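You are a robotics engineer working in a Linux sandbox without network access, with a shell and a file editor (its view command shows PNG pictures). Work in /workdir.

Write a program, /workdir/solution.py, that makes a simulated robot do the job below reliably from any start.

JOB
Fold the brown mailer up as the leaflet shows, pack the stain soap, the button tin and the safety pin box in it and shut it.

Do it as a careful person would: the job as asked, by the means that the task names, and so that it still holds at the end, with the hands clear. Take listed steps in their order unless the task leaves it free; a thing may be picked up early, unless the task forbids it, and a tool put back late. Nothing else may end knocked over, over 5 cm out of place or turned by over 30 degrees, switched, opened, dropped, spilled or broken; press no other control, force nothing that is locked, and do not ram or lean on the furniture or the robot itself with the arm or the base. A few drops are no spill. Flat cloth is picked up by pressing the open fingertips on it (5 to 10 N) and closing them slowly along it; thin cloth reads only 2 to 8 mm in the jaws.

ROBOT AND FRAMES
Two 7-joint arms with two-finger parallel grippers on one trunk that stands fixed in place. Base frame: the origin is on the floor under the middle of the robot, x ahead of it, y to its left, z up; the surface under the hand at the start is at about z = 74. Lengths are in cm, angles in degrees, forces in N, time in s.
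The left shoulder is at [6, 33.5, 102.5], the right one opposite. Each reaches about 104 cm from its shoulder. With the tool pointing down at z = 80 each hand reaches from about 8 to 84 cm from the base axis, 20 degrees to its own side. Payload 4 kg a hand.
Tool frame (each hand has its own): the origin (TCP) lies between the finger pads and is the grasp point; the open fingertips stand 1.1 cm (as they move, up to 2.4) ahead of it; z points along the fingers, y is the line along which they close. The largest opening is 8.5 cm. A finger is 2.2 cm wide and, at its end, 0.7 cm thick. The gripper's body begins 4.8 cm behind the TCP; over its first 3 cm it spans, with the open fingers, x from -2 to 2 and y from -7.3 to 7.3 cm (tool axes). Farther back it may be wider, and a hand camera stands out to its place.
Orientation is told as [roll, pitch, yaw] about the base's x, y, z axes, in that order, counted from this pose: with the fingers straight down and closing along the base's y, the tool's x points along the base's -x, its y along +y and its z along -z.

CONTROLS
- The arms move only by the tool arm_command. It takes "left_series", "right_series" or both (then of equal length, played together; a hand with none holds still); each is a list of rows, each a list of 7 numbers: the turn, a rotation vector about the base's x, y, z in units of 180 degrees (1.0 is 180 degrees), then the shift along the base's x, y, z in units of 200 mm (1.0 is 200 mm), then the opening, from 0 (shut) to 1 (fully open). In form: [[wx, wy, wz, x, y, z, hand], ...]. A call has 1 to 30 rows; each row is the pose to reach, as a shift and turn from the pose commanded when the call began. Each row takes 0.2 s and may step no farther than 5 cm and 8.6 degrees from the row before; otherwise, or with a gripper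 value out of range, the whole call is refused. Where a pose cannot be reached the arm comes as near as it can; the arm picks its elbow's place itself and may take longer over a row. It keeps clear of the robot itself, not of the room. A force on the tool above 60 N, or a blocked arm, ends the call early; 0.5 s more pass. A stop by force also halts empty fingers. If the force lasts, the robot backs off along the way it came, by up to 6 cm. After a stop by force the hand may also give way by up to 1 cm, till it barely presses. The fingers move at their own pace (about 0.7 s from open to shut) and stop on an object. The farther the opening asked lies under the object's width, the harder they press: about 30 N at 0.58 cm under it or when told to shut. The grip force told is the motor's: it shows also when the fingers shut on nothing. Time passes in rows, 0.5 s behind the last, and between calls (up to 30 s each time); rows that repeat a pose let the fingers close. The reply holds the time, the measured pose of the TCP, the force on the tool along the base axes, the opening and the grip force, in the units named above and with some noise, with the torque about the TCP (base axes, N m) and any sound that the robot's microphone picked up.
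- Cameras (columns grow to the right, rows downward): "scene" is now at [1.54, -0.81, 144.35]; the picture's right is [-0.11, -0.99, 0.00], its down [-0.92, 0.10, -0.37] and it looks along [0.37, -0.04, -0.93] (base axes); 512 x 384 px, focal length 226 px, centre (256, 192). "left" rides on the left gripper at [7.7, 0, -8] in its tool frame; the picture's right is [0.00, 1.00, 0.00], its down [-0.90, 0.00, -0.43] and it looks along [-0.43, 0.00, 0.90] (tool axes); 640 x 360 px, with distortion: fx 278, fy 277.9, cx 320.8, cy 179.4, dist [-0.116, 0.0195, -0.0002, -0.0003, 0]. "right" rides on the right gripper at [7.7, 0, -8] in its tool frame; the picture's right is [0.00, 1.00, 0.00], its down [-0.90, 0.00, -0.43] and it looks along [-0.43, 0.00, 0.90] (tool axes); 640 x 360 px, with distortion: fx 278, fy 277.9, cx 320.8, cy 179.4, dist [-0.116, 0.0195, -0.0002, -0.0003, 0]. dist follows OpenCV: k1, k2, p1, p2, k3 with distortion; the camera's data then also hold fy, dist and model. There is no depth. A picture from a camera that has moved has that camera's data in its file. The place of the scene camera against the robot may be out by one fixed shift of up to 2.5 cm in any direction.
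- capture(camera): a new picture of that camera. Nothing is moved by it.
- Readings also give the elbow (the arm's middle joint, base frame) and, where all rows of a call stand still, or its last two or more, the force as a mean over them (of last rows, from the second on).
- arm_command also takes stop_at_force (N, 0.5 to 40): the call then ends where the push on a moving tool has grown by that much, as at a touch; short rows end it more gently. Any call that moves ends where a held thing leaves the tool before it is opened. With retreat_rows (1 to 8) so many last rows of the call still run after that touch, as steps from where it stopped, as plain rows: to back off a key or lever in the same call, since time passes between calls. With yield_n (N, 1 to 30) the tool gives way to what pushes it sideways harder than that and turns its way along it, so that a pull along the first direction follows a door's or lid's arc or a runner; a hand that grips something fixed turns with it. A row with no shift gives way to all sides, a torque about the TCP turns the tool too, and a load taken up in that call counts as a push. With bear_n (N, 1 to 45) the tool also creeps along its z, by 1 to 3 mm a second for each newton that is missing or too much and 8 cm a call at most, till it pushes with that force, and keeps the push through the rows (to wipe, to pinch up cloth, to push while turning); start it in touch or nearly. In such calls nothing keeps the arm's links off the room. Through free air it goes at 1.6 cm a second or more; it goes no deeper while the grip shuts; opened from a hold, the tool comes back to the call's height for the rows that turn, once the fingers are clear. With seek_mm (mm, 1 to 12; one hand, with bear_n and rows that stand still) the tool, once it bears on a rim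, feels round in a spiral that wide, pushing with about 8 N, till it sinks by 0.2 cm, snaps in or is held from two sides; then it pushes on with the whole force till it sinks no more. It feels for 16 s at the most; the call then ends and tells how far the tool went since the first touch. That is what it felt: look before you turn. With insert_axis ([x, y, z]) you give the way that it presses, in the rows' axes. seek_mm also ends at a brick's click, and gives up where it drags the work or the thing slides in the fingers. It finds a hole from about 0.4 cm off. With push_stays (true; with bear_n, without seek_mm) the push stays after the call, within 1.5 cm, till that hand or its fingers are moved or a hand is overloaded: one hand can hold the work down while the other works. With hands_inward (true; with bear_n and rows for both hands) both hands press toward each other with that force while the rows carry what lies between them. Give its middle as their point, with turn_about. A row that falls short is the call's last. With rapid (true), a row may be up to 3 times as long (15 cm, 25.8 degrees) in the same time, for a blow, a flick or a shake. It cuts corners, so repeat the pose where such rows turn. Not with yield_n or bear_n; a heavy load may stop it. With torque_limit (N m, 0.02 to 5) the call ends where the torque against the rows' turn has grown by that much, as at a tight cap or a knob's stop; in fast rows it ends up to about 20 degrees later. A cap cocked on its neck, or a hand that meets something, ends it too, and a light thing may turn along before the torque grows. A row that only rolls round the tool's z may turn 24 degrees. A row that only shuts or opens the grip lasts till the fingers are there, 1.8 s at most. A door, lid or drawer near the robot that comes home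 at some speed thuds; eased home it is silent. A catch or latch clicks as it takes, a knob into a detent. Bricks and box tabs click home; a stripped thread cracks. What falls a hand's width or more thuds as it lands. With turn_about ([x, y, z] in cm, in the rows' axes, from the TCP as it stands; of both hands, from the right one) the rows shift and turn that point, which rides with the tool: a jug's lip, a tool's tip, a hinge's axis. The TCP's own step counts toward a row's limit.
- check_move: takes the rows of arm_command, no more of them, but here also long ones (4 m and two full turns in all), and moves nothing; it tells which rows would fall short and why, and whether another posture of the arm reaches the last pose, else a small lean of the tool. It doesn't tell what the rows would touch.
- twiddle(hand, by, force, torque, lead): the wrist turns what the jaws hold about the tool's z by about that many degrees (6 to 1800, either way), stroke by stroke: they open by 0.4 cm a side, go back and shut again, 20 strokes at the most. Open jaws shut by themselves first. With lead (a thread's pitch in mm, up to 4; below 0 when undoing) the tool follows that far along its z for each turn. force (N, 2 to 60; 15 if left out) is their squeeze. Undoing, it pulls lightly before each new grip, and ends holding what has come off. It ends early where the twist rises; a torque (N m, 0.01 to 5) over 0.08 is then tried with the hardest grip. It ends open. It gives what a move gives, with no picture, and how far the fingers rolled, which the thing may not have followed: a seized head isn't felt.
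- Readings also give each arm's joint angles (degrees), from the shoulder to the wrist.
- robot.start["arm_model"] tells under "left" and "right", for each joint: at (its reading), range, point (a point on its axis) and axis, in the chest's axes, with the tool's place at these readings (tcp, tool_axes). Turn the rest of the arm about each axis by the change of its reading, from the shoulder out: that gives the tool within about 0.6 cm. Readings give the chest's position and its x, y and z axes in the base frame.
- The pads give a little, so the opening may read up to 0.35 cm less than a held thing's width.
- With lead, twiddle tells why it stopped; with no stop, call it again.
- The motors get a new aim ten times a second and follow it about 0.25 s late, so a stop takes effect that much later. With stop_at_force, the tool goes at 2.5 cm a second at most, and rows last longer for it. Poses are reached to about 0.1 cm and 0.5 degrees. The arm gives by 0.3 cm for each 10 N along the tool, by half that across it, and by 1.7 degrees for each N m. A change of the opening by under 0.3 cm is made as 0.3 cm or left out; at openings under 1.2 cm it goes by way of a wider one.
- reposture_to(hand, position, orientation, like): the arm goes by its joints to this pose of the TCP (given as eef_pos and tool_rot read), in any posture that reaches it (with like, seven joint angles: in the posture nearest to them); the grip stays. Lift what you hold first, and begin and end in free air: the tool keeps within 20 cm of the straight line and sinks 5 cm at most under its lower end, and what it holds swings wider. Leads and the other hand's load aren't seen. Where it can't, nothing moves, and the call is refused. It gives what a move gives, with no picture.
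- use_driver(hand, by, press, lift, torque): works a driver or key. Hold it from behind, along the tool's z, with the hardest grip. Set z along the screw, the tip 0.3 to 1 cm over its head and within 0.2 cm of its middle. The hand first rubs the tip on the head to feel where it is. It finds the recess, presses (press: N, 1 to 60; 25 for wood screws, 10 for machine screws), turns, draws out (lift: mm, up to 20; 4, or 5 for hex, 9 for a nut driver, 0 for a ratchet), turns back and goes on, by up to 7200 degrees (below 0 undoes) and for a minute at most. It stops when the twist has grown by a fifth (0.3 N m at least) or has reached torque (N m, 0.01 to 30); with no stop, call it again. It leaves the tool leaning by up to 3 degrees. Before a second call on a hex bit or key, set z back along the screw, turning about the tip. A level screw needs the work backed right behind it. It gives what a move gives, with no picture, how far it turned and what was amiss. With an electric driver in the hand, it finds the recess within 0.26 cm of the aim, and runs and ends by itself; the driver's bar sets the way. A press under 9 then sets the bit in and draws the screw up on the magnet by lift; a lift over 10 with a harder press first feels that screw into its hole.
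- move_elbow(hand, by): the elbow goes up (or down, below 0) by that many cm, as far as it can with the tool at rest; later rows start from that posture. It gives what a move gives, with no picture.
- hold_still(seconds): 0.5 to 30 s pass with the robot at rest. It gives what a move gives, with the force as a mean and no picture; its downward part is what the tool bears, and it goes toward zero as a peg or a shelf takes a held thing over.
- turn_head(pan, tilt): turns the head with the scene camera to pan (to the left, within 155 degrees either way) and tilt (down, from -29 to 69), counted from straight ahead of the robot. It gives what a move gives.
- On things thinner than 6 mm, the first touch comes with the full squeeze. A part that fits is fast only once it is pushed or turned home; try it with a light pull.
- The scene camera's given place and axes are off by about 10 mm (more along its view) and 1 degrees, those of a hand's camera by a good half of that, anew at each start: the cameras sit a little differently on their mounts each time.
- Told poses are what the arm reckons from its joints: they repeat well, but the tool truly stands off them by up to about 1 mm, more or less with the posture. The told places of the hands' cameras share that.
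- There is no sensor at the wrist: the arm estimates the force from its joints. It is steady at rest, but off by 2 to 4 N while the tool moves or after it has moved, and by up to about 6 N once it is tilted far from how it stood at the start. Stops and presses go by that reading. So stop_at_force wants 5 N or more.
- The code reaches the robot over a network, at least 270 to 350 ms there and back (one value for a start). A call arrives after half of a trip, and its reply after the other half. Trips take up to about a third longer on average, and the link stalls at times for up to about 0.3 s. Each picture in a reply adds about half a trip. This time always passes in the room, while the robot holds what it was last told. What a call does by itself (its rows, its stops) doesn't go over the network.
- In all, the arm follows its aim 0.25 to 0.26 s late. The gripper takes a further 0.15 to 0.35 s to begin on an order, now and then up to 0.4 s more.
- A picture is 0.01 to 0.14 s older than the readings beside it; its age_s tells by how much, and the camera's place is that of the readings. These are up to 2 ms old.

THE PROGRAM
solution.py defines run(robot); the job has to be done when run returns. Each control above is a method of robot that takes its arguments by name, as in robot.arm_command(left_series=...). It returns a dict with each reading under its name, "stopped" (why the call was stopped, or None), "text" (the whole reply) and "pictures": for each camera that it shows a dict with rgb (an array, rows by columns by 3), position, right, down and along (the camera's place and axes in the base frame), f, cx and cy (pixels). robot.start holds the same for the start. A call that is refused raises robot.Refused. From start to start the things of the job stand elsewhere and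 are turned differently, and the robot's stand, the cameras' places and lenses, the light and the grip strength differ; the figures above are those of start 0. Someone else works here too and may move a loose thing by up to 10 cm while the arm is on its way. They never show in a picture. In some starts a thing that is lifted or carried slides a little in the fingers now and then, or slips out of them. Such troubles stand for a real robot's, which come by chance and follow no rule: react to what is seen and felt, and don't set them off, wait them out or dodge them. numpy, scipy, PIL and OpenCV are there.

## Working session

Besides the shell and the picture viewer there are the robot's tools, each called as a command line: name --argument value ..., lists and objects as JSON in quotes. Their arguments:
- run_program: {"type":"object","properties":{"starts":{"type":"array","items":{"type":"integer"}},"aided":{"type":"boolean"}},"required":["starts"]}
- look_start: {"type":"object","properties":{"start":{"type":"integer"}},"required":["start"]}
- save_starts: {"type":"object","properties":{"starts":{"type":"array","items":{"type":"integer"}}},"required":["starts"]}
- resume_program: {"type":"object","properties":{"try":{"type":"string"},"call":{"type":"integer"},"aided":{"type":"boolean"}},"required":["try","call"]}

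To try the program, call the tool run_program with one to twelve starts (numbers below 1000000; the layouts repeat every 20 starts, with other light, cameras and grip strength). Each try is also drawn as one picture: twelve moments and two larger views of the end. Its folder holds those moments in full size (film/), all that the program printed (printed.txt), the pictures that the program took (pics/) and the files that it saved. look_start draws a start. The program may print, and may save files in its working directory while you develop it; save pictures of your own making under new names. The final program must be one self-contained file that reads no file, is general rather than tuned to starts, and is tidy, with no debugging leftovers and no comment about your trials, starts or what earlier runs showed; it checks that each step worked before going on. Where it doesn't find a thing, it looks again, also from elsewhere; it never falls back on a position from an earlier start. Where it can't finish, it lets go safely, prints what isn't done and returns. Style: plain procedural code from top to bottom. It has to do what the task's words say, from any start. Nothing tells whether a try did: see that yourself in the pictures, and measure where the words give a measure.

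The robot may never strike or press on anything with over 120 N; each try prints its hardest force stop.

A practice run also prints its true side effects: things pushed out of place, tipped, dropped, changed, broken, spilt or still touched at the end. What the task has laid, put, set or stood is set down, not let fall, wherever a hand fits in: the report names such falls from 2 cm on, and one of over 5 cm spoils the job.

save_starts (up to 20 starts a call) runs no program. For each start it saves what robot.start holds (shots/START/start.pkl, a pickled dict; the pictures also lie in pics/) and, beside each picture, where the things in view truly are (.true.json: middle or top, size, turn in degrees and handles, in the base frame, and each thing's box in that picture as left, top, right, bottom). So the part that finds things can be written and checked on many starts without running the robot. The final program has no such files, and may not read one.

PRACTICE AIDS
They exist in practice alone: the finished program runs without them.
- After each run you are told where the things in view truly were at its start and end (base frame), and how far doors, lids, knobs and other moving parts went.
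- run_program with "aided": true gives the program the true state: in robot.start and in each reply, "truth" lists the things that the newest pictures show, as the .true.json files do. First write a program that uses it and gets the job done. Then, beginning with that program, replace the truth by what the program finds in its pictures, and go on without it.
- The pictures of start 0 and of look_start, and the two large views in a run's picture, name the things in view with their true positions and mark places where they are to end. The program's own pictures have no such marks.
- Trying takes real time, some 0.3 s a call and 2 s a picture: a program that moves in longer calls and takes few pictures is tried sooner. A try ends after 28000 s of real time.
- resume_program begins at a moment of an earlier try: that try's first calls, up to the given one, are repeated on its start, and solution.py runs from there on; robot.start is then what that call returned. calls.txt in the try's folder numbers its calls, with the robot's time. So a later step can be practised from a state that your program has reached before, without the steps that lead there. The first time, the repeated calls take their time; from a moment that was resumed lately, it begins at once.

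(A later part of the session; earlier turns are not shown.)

```bash
cd /workdir && wc -l src/*.py && cat src/a_base.py
```

```text
  319 src/a_base.py
  308 src/b_see.py
  389 src/c_fold.py
    0 src/d_pack.py
   72 src/e_run.py
 1088 total
"""Folds a flat mailer blank, packs three small goods into it and shuts it.

Places on the mailer are given in its own frame: u runs from the front wall toward the lid, v to the
left and z up from the table. Lengths are in cm and angles in degrees. A pose of a hand is a list
[position, rotation, opening]; None keeps what the hand has.
"""
import cv2
import numpy as np
from scipy.optimize import least_squares
from scipy.spatial.transform import Rotation

LEFT, RIGHT = 1, -1
NAME = {LEFT: 'left', RIGHT: 'right'}
TABLE = 74.0
CARD = 0.3
STROKE = 8.5
PAD_WIDE, PAD_THICK = 1.05, 0.65
DOWN = np.diag([-1.0, 1.0, -1.0])

now = {}     # the robot, its last reply, the commanded poses and what is known of the table
model = {}   # the mailer's place, its fold angles and the corrections to the cameras' mounts


class Stuck(Exception):
    """A step cannot go on as it stands."""


# ---------------------------------------------------------------- geometry

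def vec(*values):
    return np.array(values, float)


def unit(v):
    return np.asarray(v, float) / np.linalg.norm(v)


def sin(angle):
    return np.sin(np.radians(angle))


def cos(angle):
    return np.cos(np.radians(angle))


def turn(axis, angle):
    return cv2.Rodrigues(unit(axis) * np.radians(angle))[0]


def through(keys, steps):
    """Points on the straight lines from each key to the next."""
    return [point for a, b in zip(keys, keys[1:]) for point in np.linspace(a, b, steps + 1)[1:]]


def compose(tilt_x, tilt_y, yaw):
    return Rotation.from_rotvec([tilt_x, tilt_y, 0], degrees=True).as_matrix() @ turn([0, 0, 1], yaw) @ DOWN


def decompose(rotation, side):
    """The inverse of compose, with the yaw in the range that this arm's last joint covers."""
    axis = np.cross(rotation[:, 2], [0, 0, 1])
    length = np.linalg.norm(axis)
    tilt = axis / max(length, 1e-9) * np.arctan2(length, -rotation[2, 2])
    flat = Rotation.from_rotvec(-tilt).as_matrix() @ rotation @ DOWN
    lowest = 130 * side - 180
    yaw = (np.degrees(np.arctan2(flat[1, 0], flat[0, 0])) - lowest) % 360 + lowest
    return vec(*np.degrees(tilt[:2]), yaw)


def box_axes():
    return turn([0, 0, 1], model['yaw'])


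def box_origin():
    return vec(model['x'], model['y'], TABLE)


def lean(to_u, to_v, yaw):
    """A tool whose wrist leans toward u and v; at yaw 0 its camera is on the front wall's side."""
    return box_axes() @ compose(-to_v, to_u, yaw)


def aim(to_wrist, to_camera):
    z = -unit(to_wrist)
    x = unit(to_camera - z * np.dot(to_camera, z))
    return box_axes() @ np.column_stack([x, np.cross(z, x), z])


def finger_length(opening):
    """How far the fingertips stand ahead of the tool's origin."""
    return np.interp(opening, [0, .2, .35, .5, .65, .8, 1], [2.37, 2.36, 2.29, 2.15, 1.95, 1.68, 1.1])


def at(u, v, z, rotation, opening=0, offset=(0, 0, 0)):
    """The pose that puts the fingertips' middle, moved by offset in tool axes, on a place of the mailer."""
    point = box_origin() + box_axes() @ vec(u, v, z)
    return [point - rotation @ (vec(0, 0, finger_length(opening)) + offset), rotation, opening]


def against(point, normal, rotation, opening=0):
    """The pose that puts the fingertips' leading corner on a face with this normal."""
    lead = np.clip(-8 * rotation.T @ box_axes() @ normal, -1, 1)
    corner = vec(PAD_WIDE * lead[0], (PAD_THICK + opening * STROKE / 2) * lead[1], 0)
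    return at(*point, rotation, opening, corner)


def upon(u, v, z, rotation, opening=0):
    """The pose that puts the fingertips' lower edge at the height z."""
    return at(u, v, z, rotation, opening, vec(PAD_WIDE * np.clip(-8 * rotation[2, 0], -1, 1), 0, 0))


# ---------------------------------------------------------------- the blank

def both_sides(half):
    return half + [(u, -v) for u, v in reversed(half)]


def blank_panels():
    """For each panel: the panel it hangs on, a point and the axis of its crease, and its flat outline."""
    ear = [(5.95, 8.95), (5.95, 14.2), (10.2, 14.2), (11.5, 11.7), (11.7, 8.95)]
    wing = [(12.1, 8.2), (12.9, 10.2), (14, 11.8), (15.3, 13), (16.7, 13.6), (20.4, 13.6), (22.3, 8.2)]
    outer = [(-5.85, 9.3), (-5.85, 15.65), (5.85, 15.65), (5.85, 9.3)]
    top = [(-5.45, 15.65), (-5.45, 16.3), (5.45, 16.3), (5.45, 15.65)]
    inner = [(5.4, 16.3), (5.2, 22.45), (4, 22.45), (4, 22.8), (2, 22.8), (2, 22.45)]
    inner += [(-u, v) for u, v in reversed(inner)]
    tuck = [(22.9, 7.75), (26.6, 7.75), (28, 7.15), (28.6, 5.75)]
    panels = {'floor': (None, None, None, both_sides([(-5.65, 9.3), (5.65, 9.3)])),
              'front': ('floor', (-5.65, 0), (0, 1, 0), both_sides([(-11.9, 8.9), (-5.65, 8.9)])),
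              'back': ('floor', (5.65, 0), (0, -1, 0), both_sides([(5.65, 8.9), (11.95, 8.9)])),
              'lid': ('back', (11.95, 0), (0, -1, 0), both_sides([(11.95, 8.2), (22.9, 8.2)])),
              'tuck': ('lid', (22.9, 0), (0, -1, 0), both_sides(tuck))}
    for side in NAME:
        for name, parent, crease, outline in (('front ear', 'front', 8.95, [(-u, v) for u, v in ear]),
                                              ('back ear', 'back', 8.95, ear),
                                              ('wing', 'lid', 8.2, wing),
                                              ('outer', 'floor', 9.3, outer),
                                              ('top', ('outer', side), 15.65, top),
                                              ('inner', ('top', side), 16.3, inner)):
            panels[name, side] = (parent, (0, side * crease), (side, 0, 0), [(u, side * v) for u, v in outline])
    return panels


PANELS = blank_panels()


def panel_frames(folds):
    frames = {'floor': (np.eye(3), np.zeros(3))}
    for name, (parent, crease, axis, _) in PANELS.items():
        if parent:
            rotation, pivot = turn(axis, folds.get(name, 0)), vec(*crease, CARD / 2)
            base, shift = frames[parent]
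            frames[name] = base @ rotation, base @ (pivot - rotation @ pivot) + shift
    return frames


def outside(name, folds, u, v, gap=0):
    """Where the blank's underside point (u, v) gets to with these folds, and the normal there."""
    rotation, shift = panel_frames(folds)[name]
    return rotation @ vec(u, v, -gap) + shift, -rotation[:, 2]


# ---------------------------------------------------------------- moving the arms

def reading(side, name):
    return np.array(now['reply'][f'{NAME[side]}_{name}'], float)


def measured(side):
    rotation = Rotation.from_euler('xyz', reading(side, 'tool_rot'), degrees=True).as_matrix() @ DOWN
    return reading(side, 'eef_pos'), rotation


def fingertip(side):
    position, rotation = measured(side)
    return box_axes().T @ (position + rotation[:, 2] * finger_length(now[side][2]) - box_origin())


def turn_between(start, end, side):
    change = decompose(end, side) - decompose(start, side)
    if abs(change[2]) > 335:
        change[2] -= 360 * np.sign(change[2])
    return change


def blend(start, end, share, side):
    angles = decompose(start[1], side) + turn_between(start[1], end[1], side) * share
    return [start[0] + (end[0] - start[0]) * share, compose(*angles), end[2]]


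def rows_between(start, end, speed, side):
    change = turn_between(start[1], end[1], side)
    angle = np.linalg.norm(change[:2]) + abs(change[2])
    return max(1, int(np.ceil(max(np.linalg.norm(end[0] - start[0]) / speed, angle / 8.2) - 1e-6)))


def plan_rows(paths, speed):
    """Cuts the hands' paths into rows that the robot takes, pose by pose and in step with each other."""
    rows = {side: [now[side]] for side in paths}
    for index in range(max(map(len, paths.values()))):
        legs = {}
        for side, path in paths.items():
            start, goal = rows[side][-1], path[min(index, len(path) - 1)]
            legs[side] = start, [old if new is None else new for old, new in zip(start, goal)]
        count = max(rows_between(*legs[side], speed, side) for side in paths)
        for side in paths:
            rows[side] += [blend(*legs[side], (k + 1) / count, side) for k in range(count)]
    return {side: rows[side][1:] for side in paths}


def move(paths, speed=4.0, loaded=False, **options):
    """Runs one path for each hand named, at speed cm a row at most."""
    rows = plan_rows(paths, speed)
    while any(rows.values()):
        series = {}
        for side in rows:
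            position, rotation, _ = now[side]
            series[NAME[side] + '_series'] = [
                [*(Rotation.from_matrix(r @ rotation.T).as_rotvec() / np.pi).tolist(),
                 *((p - position) / 20).tolist(), float(np.clip(o, 0, 1))] for p, r, o in rows[side][:30]]
        reply = now['reply'] = now['robot'].arm_command(**series, **options)
        stop = reply['stopped'] or ('a pose is out of reach' if 'out of reach' in reply['text'] else '')
        for side in rows:
            last = rows[side][:30][-1]
            now[side] = [*measured(side), last[2]] if stop else last
        if not stop:
            rows = {side: rest[30:] for side, rest in rows.items()}
        elif 'left the tool' in stop and not loaded:
            done = int(stop.split('row ')[1].split()[0]) - 1
            rows = plan_rows({side: rest[done:] for side, rest in rows.items()}, 4.9)
        elif 'as much as was asked' in stop:
            return
        else:
            raise Stuck(stop)


def go(side, path, **options):
    move({side: path}, **options)


def grip(side, width):
    """Sets the fingers and returns the width that they come to."""
    go(side, [[None, None, width / STROKE]] * 5)
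    return float(reading(side, 'gripper_width'))


def wait(seconds):
    now['reply'] = now['robot'].hold_still(seconds=seconds)


def drawn_back(pose, distance):
    return [pose[0] - pose[1][:, 2] * distance, pose[1], pose[2]]


def raised(pose, height):
    return [pose[0] + vec(0, 0, height), pose[1], pose[2]]


def arm_places(side, angles):
    """The tool's position and rotation and a point on each joint for these joint angles."""
    arm = now['robot'].start['arm_model'][NAME[side]]
    rotation, shift, points = np.eye(3), vec(*now['reply']['chest position']), []
    for axis, point, change in zip(arm['axis'], np.array(arm['point']), angles - arm['at']):
        points.append(rotation @ point + shift)
        step = turn(axis, change)
        rotation, shift = rotation @ step, rotation @ (point - step @ point) + shift
    return rotation @ arm['tcp'] + shift, rotation @ np.transpose(arm['tool_axes']), points


def swing_elbow(side, swivel):
    """Turns the elbow to stand swivel degrees outward of straight up, the tool staying where it is."""
    position, rotation, _ = now[side]

    def misfit(angles):
        tool, axes, points = arm_places(side, angles)
        line, elbow = unit(points[5] - points[1]), points[3] - points[1]
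        up = unit(vec(0, 0, 1) - line * line[2])
        outward = np.degrees(np.arctan2(side * elbow @ np.cross(up, line), elbow @ up))
        return np.r_[tool - position, 20 * (axes - rotation).ravel(), .1 * (outward - swivel)]

    angles = reading(side, 'joint angles')
    if abs(misfit(angles)[-1]) > .5 or angles[5] < 0:
        low, high = vec(-175, -20, -175, 2, -175, 0, -175), vec(175, 126, 175, 145, 175, 117, 175)
        guesses = np.clip(angles, low, high), vec(0, 30, 0, 100, 0, 55, -90), vec(0, 30, 0, 100, 0, 55, 90)
        fits = (least_squares(misfit, guess, bounds=(low, high), x_scale=50, ftol=1e-4) for guess in guesses)
        like = next((found.x for found in fits if found.cost < .05), angles)
        orientation = Rotation.from_matrix(rotation @ DOWN).as_euler('xyz', degrees=True)
        try:
            now['reply'] = now['robot'].reposture_to(hand=NAME[side], position=position.tolist(),
                                                     orientation=orientation.tolist(), like=like.tolist())
        except now['robot'].Refused:
            now['reply'] = now['robot'].move_elbow(hand=NAME[side], by=20)


def rest_pose(side, yaw=230):
    """Beside the mailer and above it; at the usual yaw the camera looks across it."""
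    return at(0, 22 * side, 21, lean(0, 0, yaw * side), 1)


def rest(*sides):
    move({side: [rest_pose(side)] for side in sides})


def ready(left, right):
    """Gives each hand, where it rests, the yaw and the elbow's swivel that the next step needs."""
    wanted = {LEFT: left, RIGHT: right}
    move({side: [rest_pose(side, yaw * side)] for side, (yaw, _) in wanted.items()})
    for side, (_, swivel) in wanted.items():
        swing_elbow(side, swivel)


def press(side, u, v, rotation, opening, depth, height=14):
    """Holds the mailer down with the fingertips."""
    go(side, [upon(u, v, height, rotation, opening), upon(u, v, 1.3, rotation, opening)])
    go(side, [upon(u, v, CARD - depth, rotation, opening)], speed=.5)


def lift_off(side, height=18):
    go(side, [raised(now[side], height)])
    rest(side)
```

```bash
cd /workdir && cat src/b_see.py
```

```text
# ---------------------------------------------------------------- seeing

VIEW_SIZE = (800, 450)


def outline_samples(outline):
    """Points along a panel's outline, and the outline's direction at each."""
    corners = np.array(outline, float)
    points, directions = [], []
    for a, b in zip(corners, np.roll(corners, -1, axis=0)):
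        count = int(round(np.linalg.norm(b - a) / .7))
        points += [vec(*(a + (b - a) * (k + .5) / count), 0) for k in range(count)]
        directions += [vec(*unit(b - a), 0)] * count
    return np.array(points), np.array(directions)


SAMPLES = {name: outline_samples(panel[3]) for name, panel in PANELS.items()}


def prepare(picture, side):
    """A view without lens distortion or colour cast; its tone is 1 on card, -1 on the table, 0 if dark."""
    lens = np.array([[picture['f'], 0, picture['cx'] - .5], [0, picture['fy'], picture['cy'] - .5], [0, 0, 1]])
    pinhole = np.array([[picture['f'], 0, VIEW_SIZE[0] / 2], [0, picture['f'], VIEW_SIZE[1] / 2], [0, 0, 1]])
    maps = cv2.initUndistortRectifyMap(lens, np.array(picture['dist']), None, pinhole, VIEW_SIZE, cv2.CV_32FC1)
    rgb = cv2.GaussianBlur(cv2.remap(picture['rgb'].astype(np.float32), *maps, cv2.INTER_LINEAR), (0, 0), .8) + 1
    tint = np.log(rgb / rgb[..., 1:2])
    lit = rgb.max(axis=2) > 50
    if ('cast', side) not in now:
        table = lit & (tint[..., 0] < -.07) & (rgb[..., 1] > 80)
        if table.sum() > 10000:
            now['cast', side] = np.median(tint[table], axis=0) - vec(-.165, 0, -.03)
    tint = (tint - now.get(('cast', side), 0)).astype(np.float32)
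    return {'side': side, 'f': picture['f'], 'eye': np.array(picture['position']), 'tint': tint, 'rgb': rgb,
            'axes': np.column_stack([picture['right'], picture['down'], picture['along']]),
            'tone': np.clip(tint[..., 0] / .1, -1, 1) * lit}


def take_view(side):
    return prepare(now['robot'].capture(camera=NAME[side])['pictures'][NAME[side]], side)


def camera(view, state):
    """The camera's place, axes and focal length, with the corrections to its mount."""
    mount = vec(*(state['mount', view['side'], k] for k in range(7)))
    axes = view['axes'] @ cv2.Rodrigues(np.radians(mount[3:6]))[0]
    return view['eye'] + view['axes'] @ mount[:3], axes, view['f'] * (1 + mount[6] / 100)


def project(view, state, points):
    eye, axes, focal = camera(view, state)
    local = (points - eye) @ axes
    return local[..., :2] / np.maximum(local[..., 2:], 1) * focal + np.array(VIEW_SIZE) / 2


def sample(image, pixels):
    grid = pixels.astype(np.float32).reshape(-1, pixels.shape[-2], 2)
    return cv2.remap(image, grid, None, cv2.INTER_LINEAR).reshape(pixels.shape[:-1])


def world_frames(state):
    axes, origin = turn([0, 0, 1], state['yaw']), vec(state['x'], state['y'], TABLE)
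    return {name: (axes @ rotation, axes @ shift + origin) for name, (rotation, shift) in panel_frames(state).items()}


def outline_points(state):
    """All outline samples in the base frame: on the underside, on the top side, and a step further along."""
    parts = []
    for name, (rotation, shift) in world_frames(state).items():
        points, directions = SAMPLES[name]
        parts.append(np.stack([points, points + vec(0, 0, CARD), points + .1 * directions]) @ rotation.T + shift)
    return np.concatenate(parts, axis=1)


def silhouette(view, state):
    mask = np.zeros(VIEW_SIZE[::-1], np.uint8)
    for name, (rotation, shift) in world_frames(state).items():
        for z in (0, CARD):
            corners = np.array([(u, v, z) for u, v in PANELS[name][3]]) @ rotation.T + shift
            cv2.fillPoly(mask, [np.round(project(view, state, corners) * 8).astype(np.int32)], 1, shift=3)
    return mask


def match_outline(view, state, window):
    """Pairs the model's silhouette with card-to-table edges up to window pixels from it.

    Returns the paired samples with their normals and aims, and the number of samples that the
    picture contradicts.
    """
    under, over, along = project(view, state, outline_points(state))
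    normal = (along - under)[:, ::-1] * (1, -1)
    normal /= np.linalg.norm(normal, axis=1, keepdims=True) + 1e-9
    mask = silhouette(view, state).astype(np.float32)
    middle = (under + over) / 2
    ahead, behind = sample(mask, middle + 3.5 * normal), sample(mask, middle - 3.5 * normal)
    normal *= np.sign(behind - ahead)[:, None]
    face = (((over - under) * normal).sum(axis=1) > 0).astype(int)
    pixels = np.where(face[:, None], over, under)
    steps = np.arange(-window - 3, window + 4)
    profile = sample(view['tone'], pixels[:, None] + steps[:, None] * normal[:, None])
    drop = profile[:, :-6] - profile[:, 6:]
    best = np.argmax(drop - .3 * abs(steps[3:-3]) / window, axis=1)
    on_rim = abs(behind - ahead) > .9
    paired = np.flatnonzero(on_rim & (drop[np.arange(len(best)), best] > 1.4))
    crossing = profile[paired[:, None], best[paired, None] + np.arange(7)]
    card = (crossing - crossing[:, -1:]) / (crossing[:, :1] - crossing[:, -1:])
    distance = steps[best[paired]] + card.sum(axis=1) - .5
    aims = (pixels[paired] * normal[paired]).sum(axis=1) + distance
    wrong = on_rim & ((profile[:, 0] < -.6) | (profile[:, window + 3:].min(axis=1) > .6))
    return (face[paired], paired), normal[paired], aims, wrong.sum()


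def fit(views, spread):
    """Refines the entries of the model named in spread, which tells how far each may be off.

    Returns the new model and the share of its visible outline that the views bear out.
    """
    names = list(spread)
    prior, width = vec(*(model[name] for name in names)), vec(*spread.values())
    values = prior.copy()

    def misfit(trial, matches):
        state = {**model, **dict(zip(names, trial))}
        points = outline_points(state)
        return np.concatenate([(project(view, state, points[index]) * normal).sum(axis=1) - aims
                               for view, (index, normal, aims, _) in zip(views, matches)])

    for window in (18, 12, 8, 5, 3, 3):
        matches = [match_outline(view, {**model, **dict(zip(names, values))}, window) for view in views]
        errors = misfit(values, matches)
        slopes = np.column_stack([(misfit(values + step, matches) - errors) / .01 for step in .01 * np.eye(len(names))])
        change = np.zeros(len(names))
        for _ in range(4):
            weighted = slopes.T * .3 / (1 + ((errors + slopes @ change) / (window / 4)) ** 2)
            change = -np.linalg.solve(weighted @ slopes + np.diag(width ** -2),
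                                      weighted @ errors + (values - prior) / width ** 2)
        values += change
    good, bad = (abs(errors) < 2.5).sum(), sum(match[3] for match in matches)
    return {**model, **dict(zip(names, values))}, good / (good + bad + 8)


def search_place(views, distance, angle):
    """Tries the mailer at all places within this distance and turn, and keeps the one most on card."""
    points = []
    for name, (rotation, shift) in panel_frames(model).items():
        rim = SAMPLES[name][0]
        points += list((.85 * rim[::4] + .15 * rim.mean(axis=0)) @ rotation.T + shift)
    steps = np.arange(-distance, distance + .1, 1.3)
    places = box_origin() + np.array([(x, y, 0) for x in steps for y in steps])
    scores = {}
    for yaw in model['yaw'] + np.arange(-angle, angle + .1, 4):
        cloud = places[:, None] + np.array(points) @ turn([0, 0, 1], yaw).T
        score = sum(sample(view['tone'], project(view, model, cloud)).sum(axis=1) for view in views)
        scores[(*places[score.argmax(), :2], yaw)] = score.max()
    model.update(zip(('x', 'y', 'yaw'), max(scores, key=scores.get)))


def search_folds(views, names):
    """Tries each of these creases at all angles, and keeps the one whose silhouette covers the card best."""
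    gains = [np.where(view['tone'] == 0, 0, view['tone'] - .3).astype(np.float32) for view in views]

    def score(name, angle):
        state = {**model, name: angle}
        covered = sum(cv2.sumElems(gain * silhouette(view, state))[0] for view, gain in zip(views, gains))
        return covered - 3 * abs(angle - model[name])

    for name in names * min(len(names), 2):
        model[name] = max(range(-6, 100, 6), key=lambda angle: score(name, angle))


def locate(views, unsure=()):
    """Updates the mailer's place and folds from these views; unsure creases may stand at any angle."""
    believed = dict(model)
    for search in (False, True):
        if search:
            search_place(views, 14, 32)
        search_folds(views, list(unsure))
        spread = {name: 5 for name in PANELS if believed[name] or name in unsure}
        state, share = fit(views, {'x': 2, 'y': 2, 'yaw': 5, **spread})
        if share > .75:
            model.update(state)
            return True
        model.update(believed)
    return False


def look(*unsure):
    """Finds the mailer from the rest poses, or else from further out."""
    if locate([take_view(LEFT), take_view(RIGHT)], unsure):
        return
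    for u, v, yaw in ((-8, 19, 180), (-4, 20, 90)):
        move({side: [at(u, v * side, 27, lean(0, 0, yaw * side), 1)] for side in NAME})
        found = locate([take_view(LEFT), take_view(RIGHT)], unsure)
        rest(LEFT, RIGHT)
        if found:
            return
    raise Stuck('the mailer is not to be seen')


# ---------------------------------------------------------------- the first survey

MAP_X, MAP_Y = np.arange(5, 95, .5), np.arange(-70, 90, .5)


def park_pose(side):
    return [vec(42, 13 + 33 * side, TABLE + 24), compose(0, 0, 180 * side), 1]


def unwind():
    """Parks the hands, each rolling the way that takes its last joint away from the end of its range."""
    paths = {}
    for side in NAME:
        way = side * np.sign(reading(side, 'joint angles')[6])
        positions = np.linspace(now[side][0], park_pose(side)[0], 13)
        paths[side] = [[position, compose(0, 0, 15 * k * way), 1] for k, position in enumerate(positions)]
    move(paths)
    for side in NAME:
        swing_elbow(side, 5)


def find_blank(views):
    """Finds the flat blank anywhere in front of the robot."""
    mounts = {('mount', side, k): .5 for side in NAME for k in range(6)}
    for shift in (0, 15, 2):
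        model.update(x=40, y=15, yaw=0)
        if shift:
            move({side: [[vec(46, shift + 22 * side, TABLE + 27), compose(0, 0, 180), 1]] for side in NAME})
            views = [take_view(LEFT), take_view(RIGHT)]
        search_place(views, 26, 60)
        state, share = fit(views, {'x': 3, 'y': 3, 'yaw': 5, **mounts})
        if share > .75:
            model.update(state)
            return
    raise Stuck('the mailer is not to be seen')


def calibrate():
    """Looks at the blank from all round, to learn how the cameras sit on the hands. Returns the views."""
    views = []
    for side in NAME:
        move({hand: [park_pose(hand)] for hand in NAME})
        for x, y, z, to_x, to_y, yaw in ((-3, 0, 24, 0, 0, 15), (3, 0, 14, 0, 15, 90),
                                         (10, 2, 23, -8, 0, 180), (2, 8, 17, 0, 12, 255)):
            position = vec(38 + x, np.clip(model['y'], 10, 16 + 4 * side) + y * side, TABLE + z)
            go(side, [[position, compose(-to_y * side, to_x, yaw * side), 1]])
            views.append(take_view(side))
    mounts = {('mount', side, k): .7 if k < 6 else .3 for side in NAME for k in range(7)}
    state, _ = fit(views, {'x': 3, 'y': 3, 'yaw': 5, **mounts})
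    model.update(state)
    if min(fit([view], {'x': .01})[1] for view in views) < .75:
        return None
    return views


def map_table(views):
    """Notes the table's front edge and how far each place on it is from the things that stand there."""
    grid = np.stack([*np.meshgrid(MAP_X, MAP_Y, indexing='ij'), np.full((len(MAP_X), len(MAP_Y)), TABLE)], axis=2)
    table, card = np.zeros(grid.shape[:2], bool), np.zeros(grid.shape[:2], np.uint8)
    for view in views:
        table |= sample(view['tone'], project(view, model, grid)) < -.8
    table = cv2.morphologyEx(table.astype(np.uint8), cv2.MORPH_OPEN, np.ones((3, 3)))
    now['edge'] = MAP_X[np.argmax(table.sum(axis=1) > 30)] - .25
    for name, (rotation, shift) in world_frames(model).items():
        corners = np.array([(u, v, 0) for u, v in PANELS[name][3]]) @ rotation.T + shift
        cv2.fillPoly(card, [np.round(map_cells(corners)).astype(np.int32)], 1)
    free = cv2.morphologyEx(table | card, cv2.MORPH_CLOSE, np.ones((5, 5)))
    free[MAP_X < now['edge'] + 1] = 1
    now['room'] = (cv2.distanceTransform(free, cv2.DIST_L2, 5) - cv2.distanceTransform(1 - free, cv2.DIST_L2, 5)) / 2


def map_cells(points):
    return (points[..., 1::-1] - (MAP_Y[0], MAP_X[0])) * 2


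def survey():
    views = [prepare(now['robot'].start['pictures'][NAME[side]], side) for side in NAME]
    unwind()
    for _ in range(3):
        model.update({('mount', side, k): 0 for side in NAME for k in range(7)})
        find_blank(views)
        views = calibrate()
        move({side: [park_pose(side)] for side in NAME})
        if views:
            map_table(views)
            rest(LEFT, RIGHT)
            return
        views = [take_view(LEFT), take_view(RIGHT)]
    raise Stuck('the cameras do not agree on where the mailer is')


def best_place(x, beside):
    """The y that leaves most room for the mailer, squared up at x, and for hands at the v's beside it."""
    shape = outline_points({**model, 'x': x, 'y': 0, 'yaw': 0})[0]
    shape = np.vstack([shape[shape[:, 2] < TABLE + 8], [(x, v, TABLE) for v in beside]])
    options = np.arange(-10, 45, .5)
    room = sample(now['room'], map_cells(shape + options[:, None, None] * vec(0, 1, 0))).min(axis=1)
    return options[np.argmax(np.minimum(room, 2.5) - .02 * abs(options - 10))]


def best_way(start, goal):
    """Places from start to goal that keep the mailer clearest of the other things on the table."""
    def clearance(way):
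        shapes = [outline_points({**model, 'x': x, 'y': y, 'yaw': yaw})[0] for x, y, yaw in way]
        return sum(min(2, sample(now['room'], map_cells(shape[None, shape[:, 2] < TABLE + 8])).min()) for shape in shapes)

    shares = (.5, .5, .5), (1, .5, 0), (1, 0, 0), (1, 1, 0), (0, 1, 0), (0, 0, 1), (0, 1, 1)
    return max((through([start, start + (goal - start) * share, goal], 6) for share in shares), key=clearance)
```

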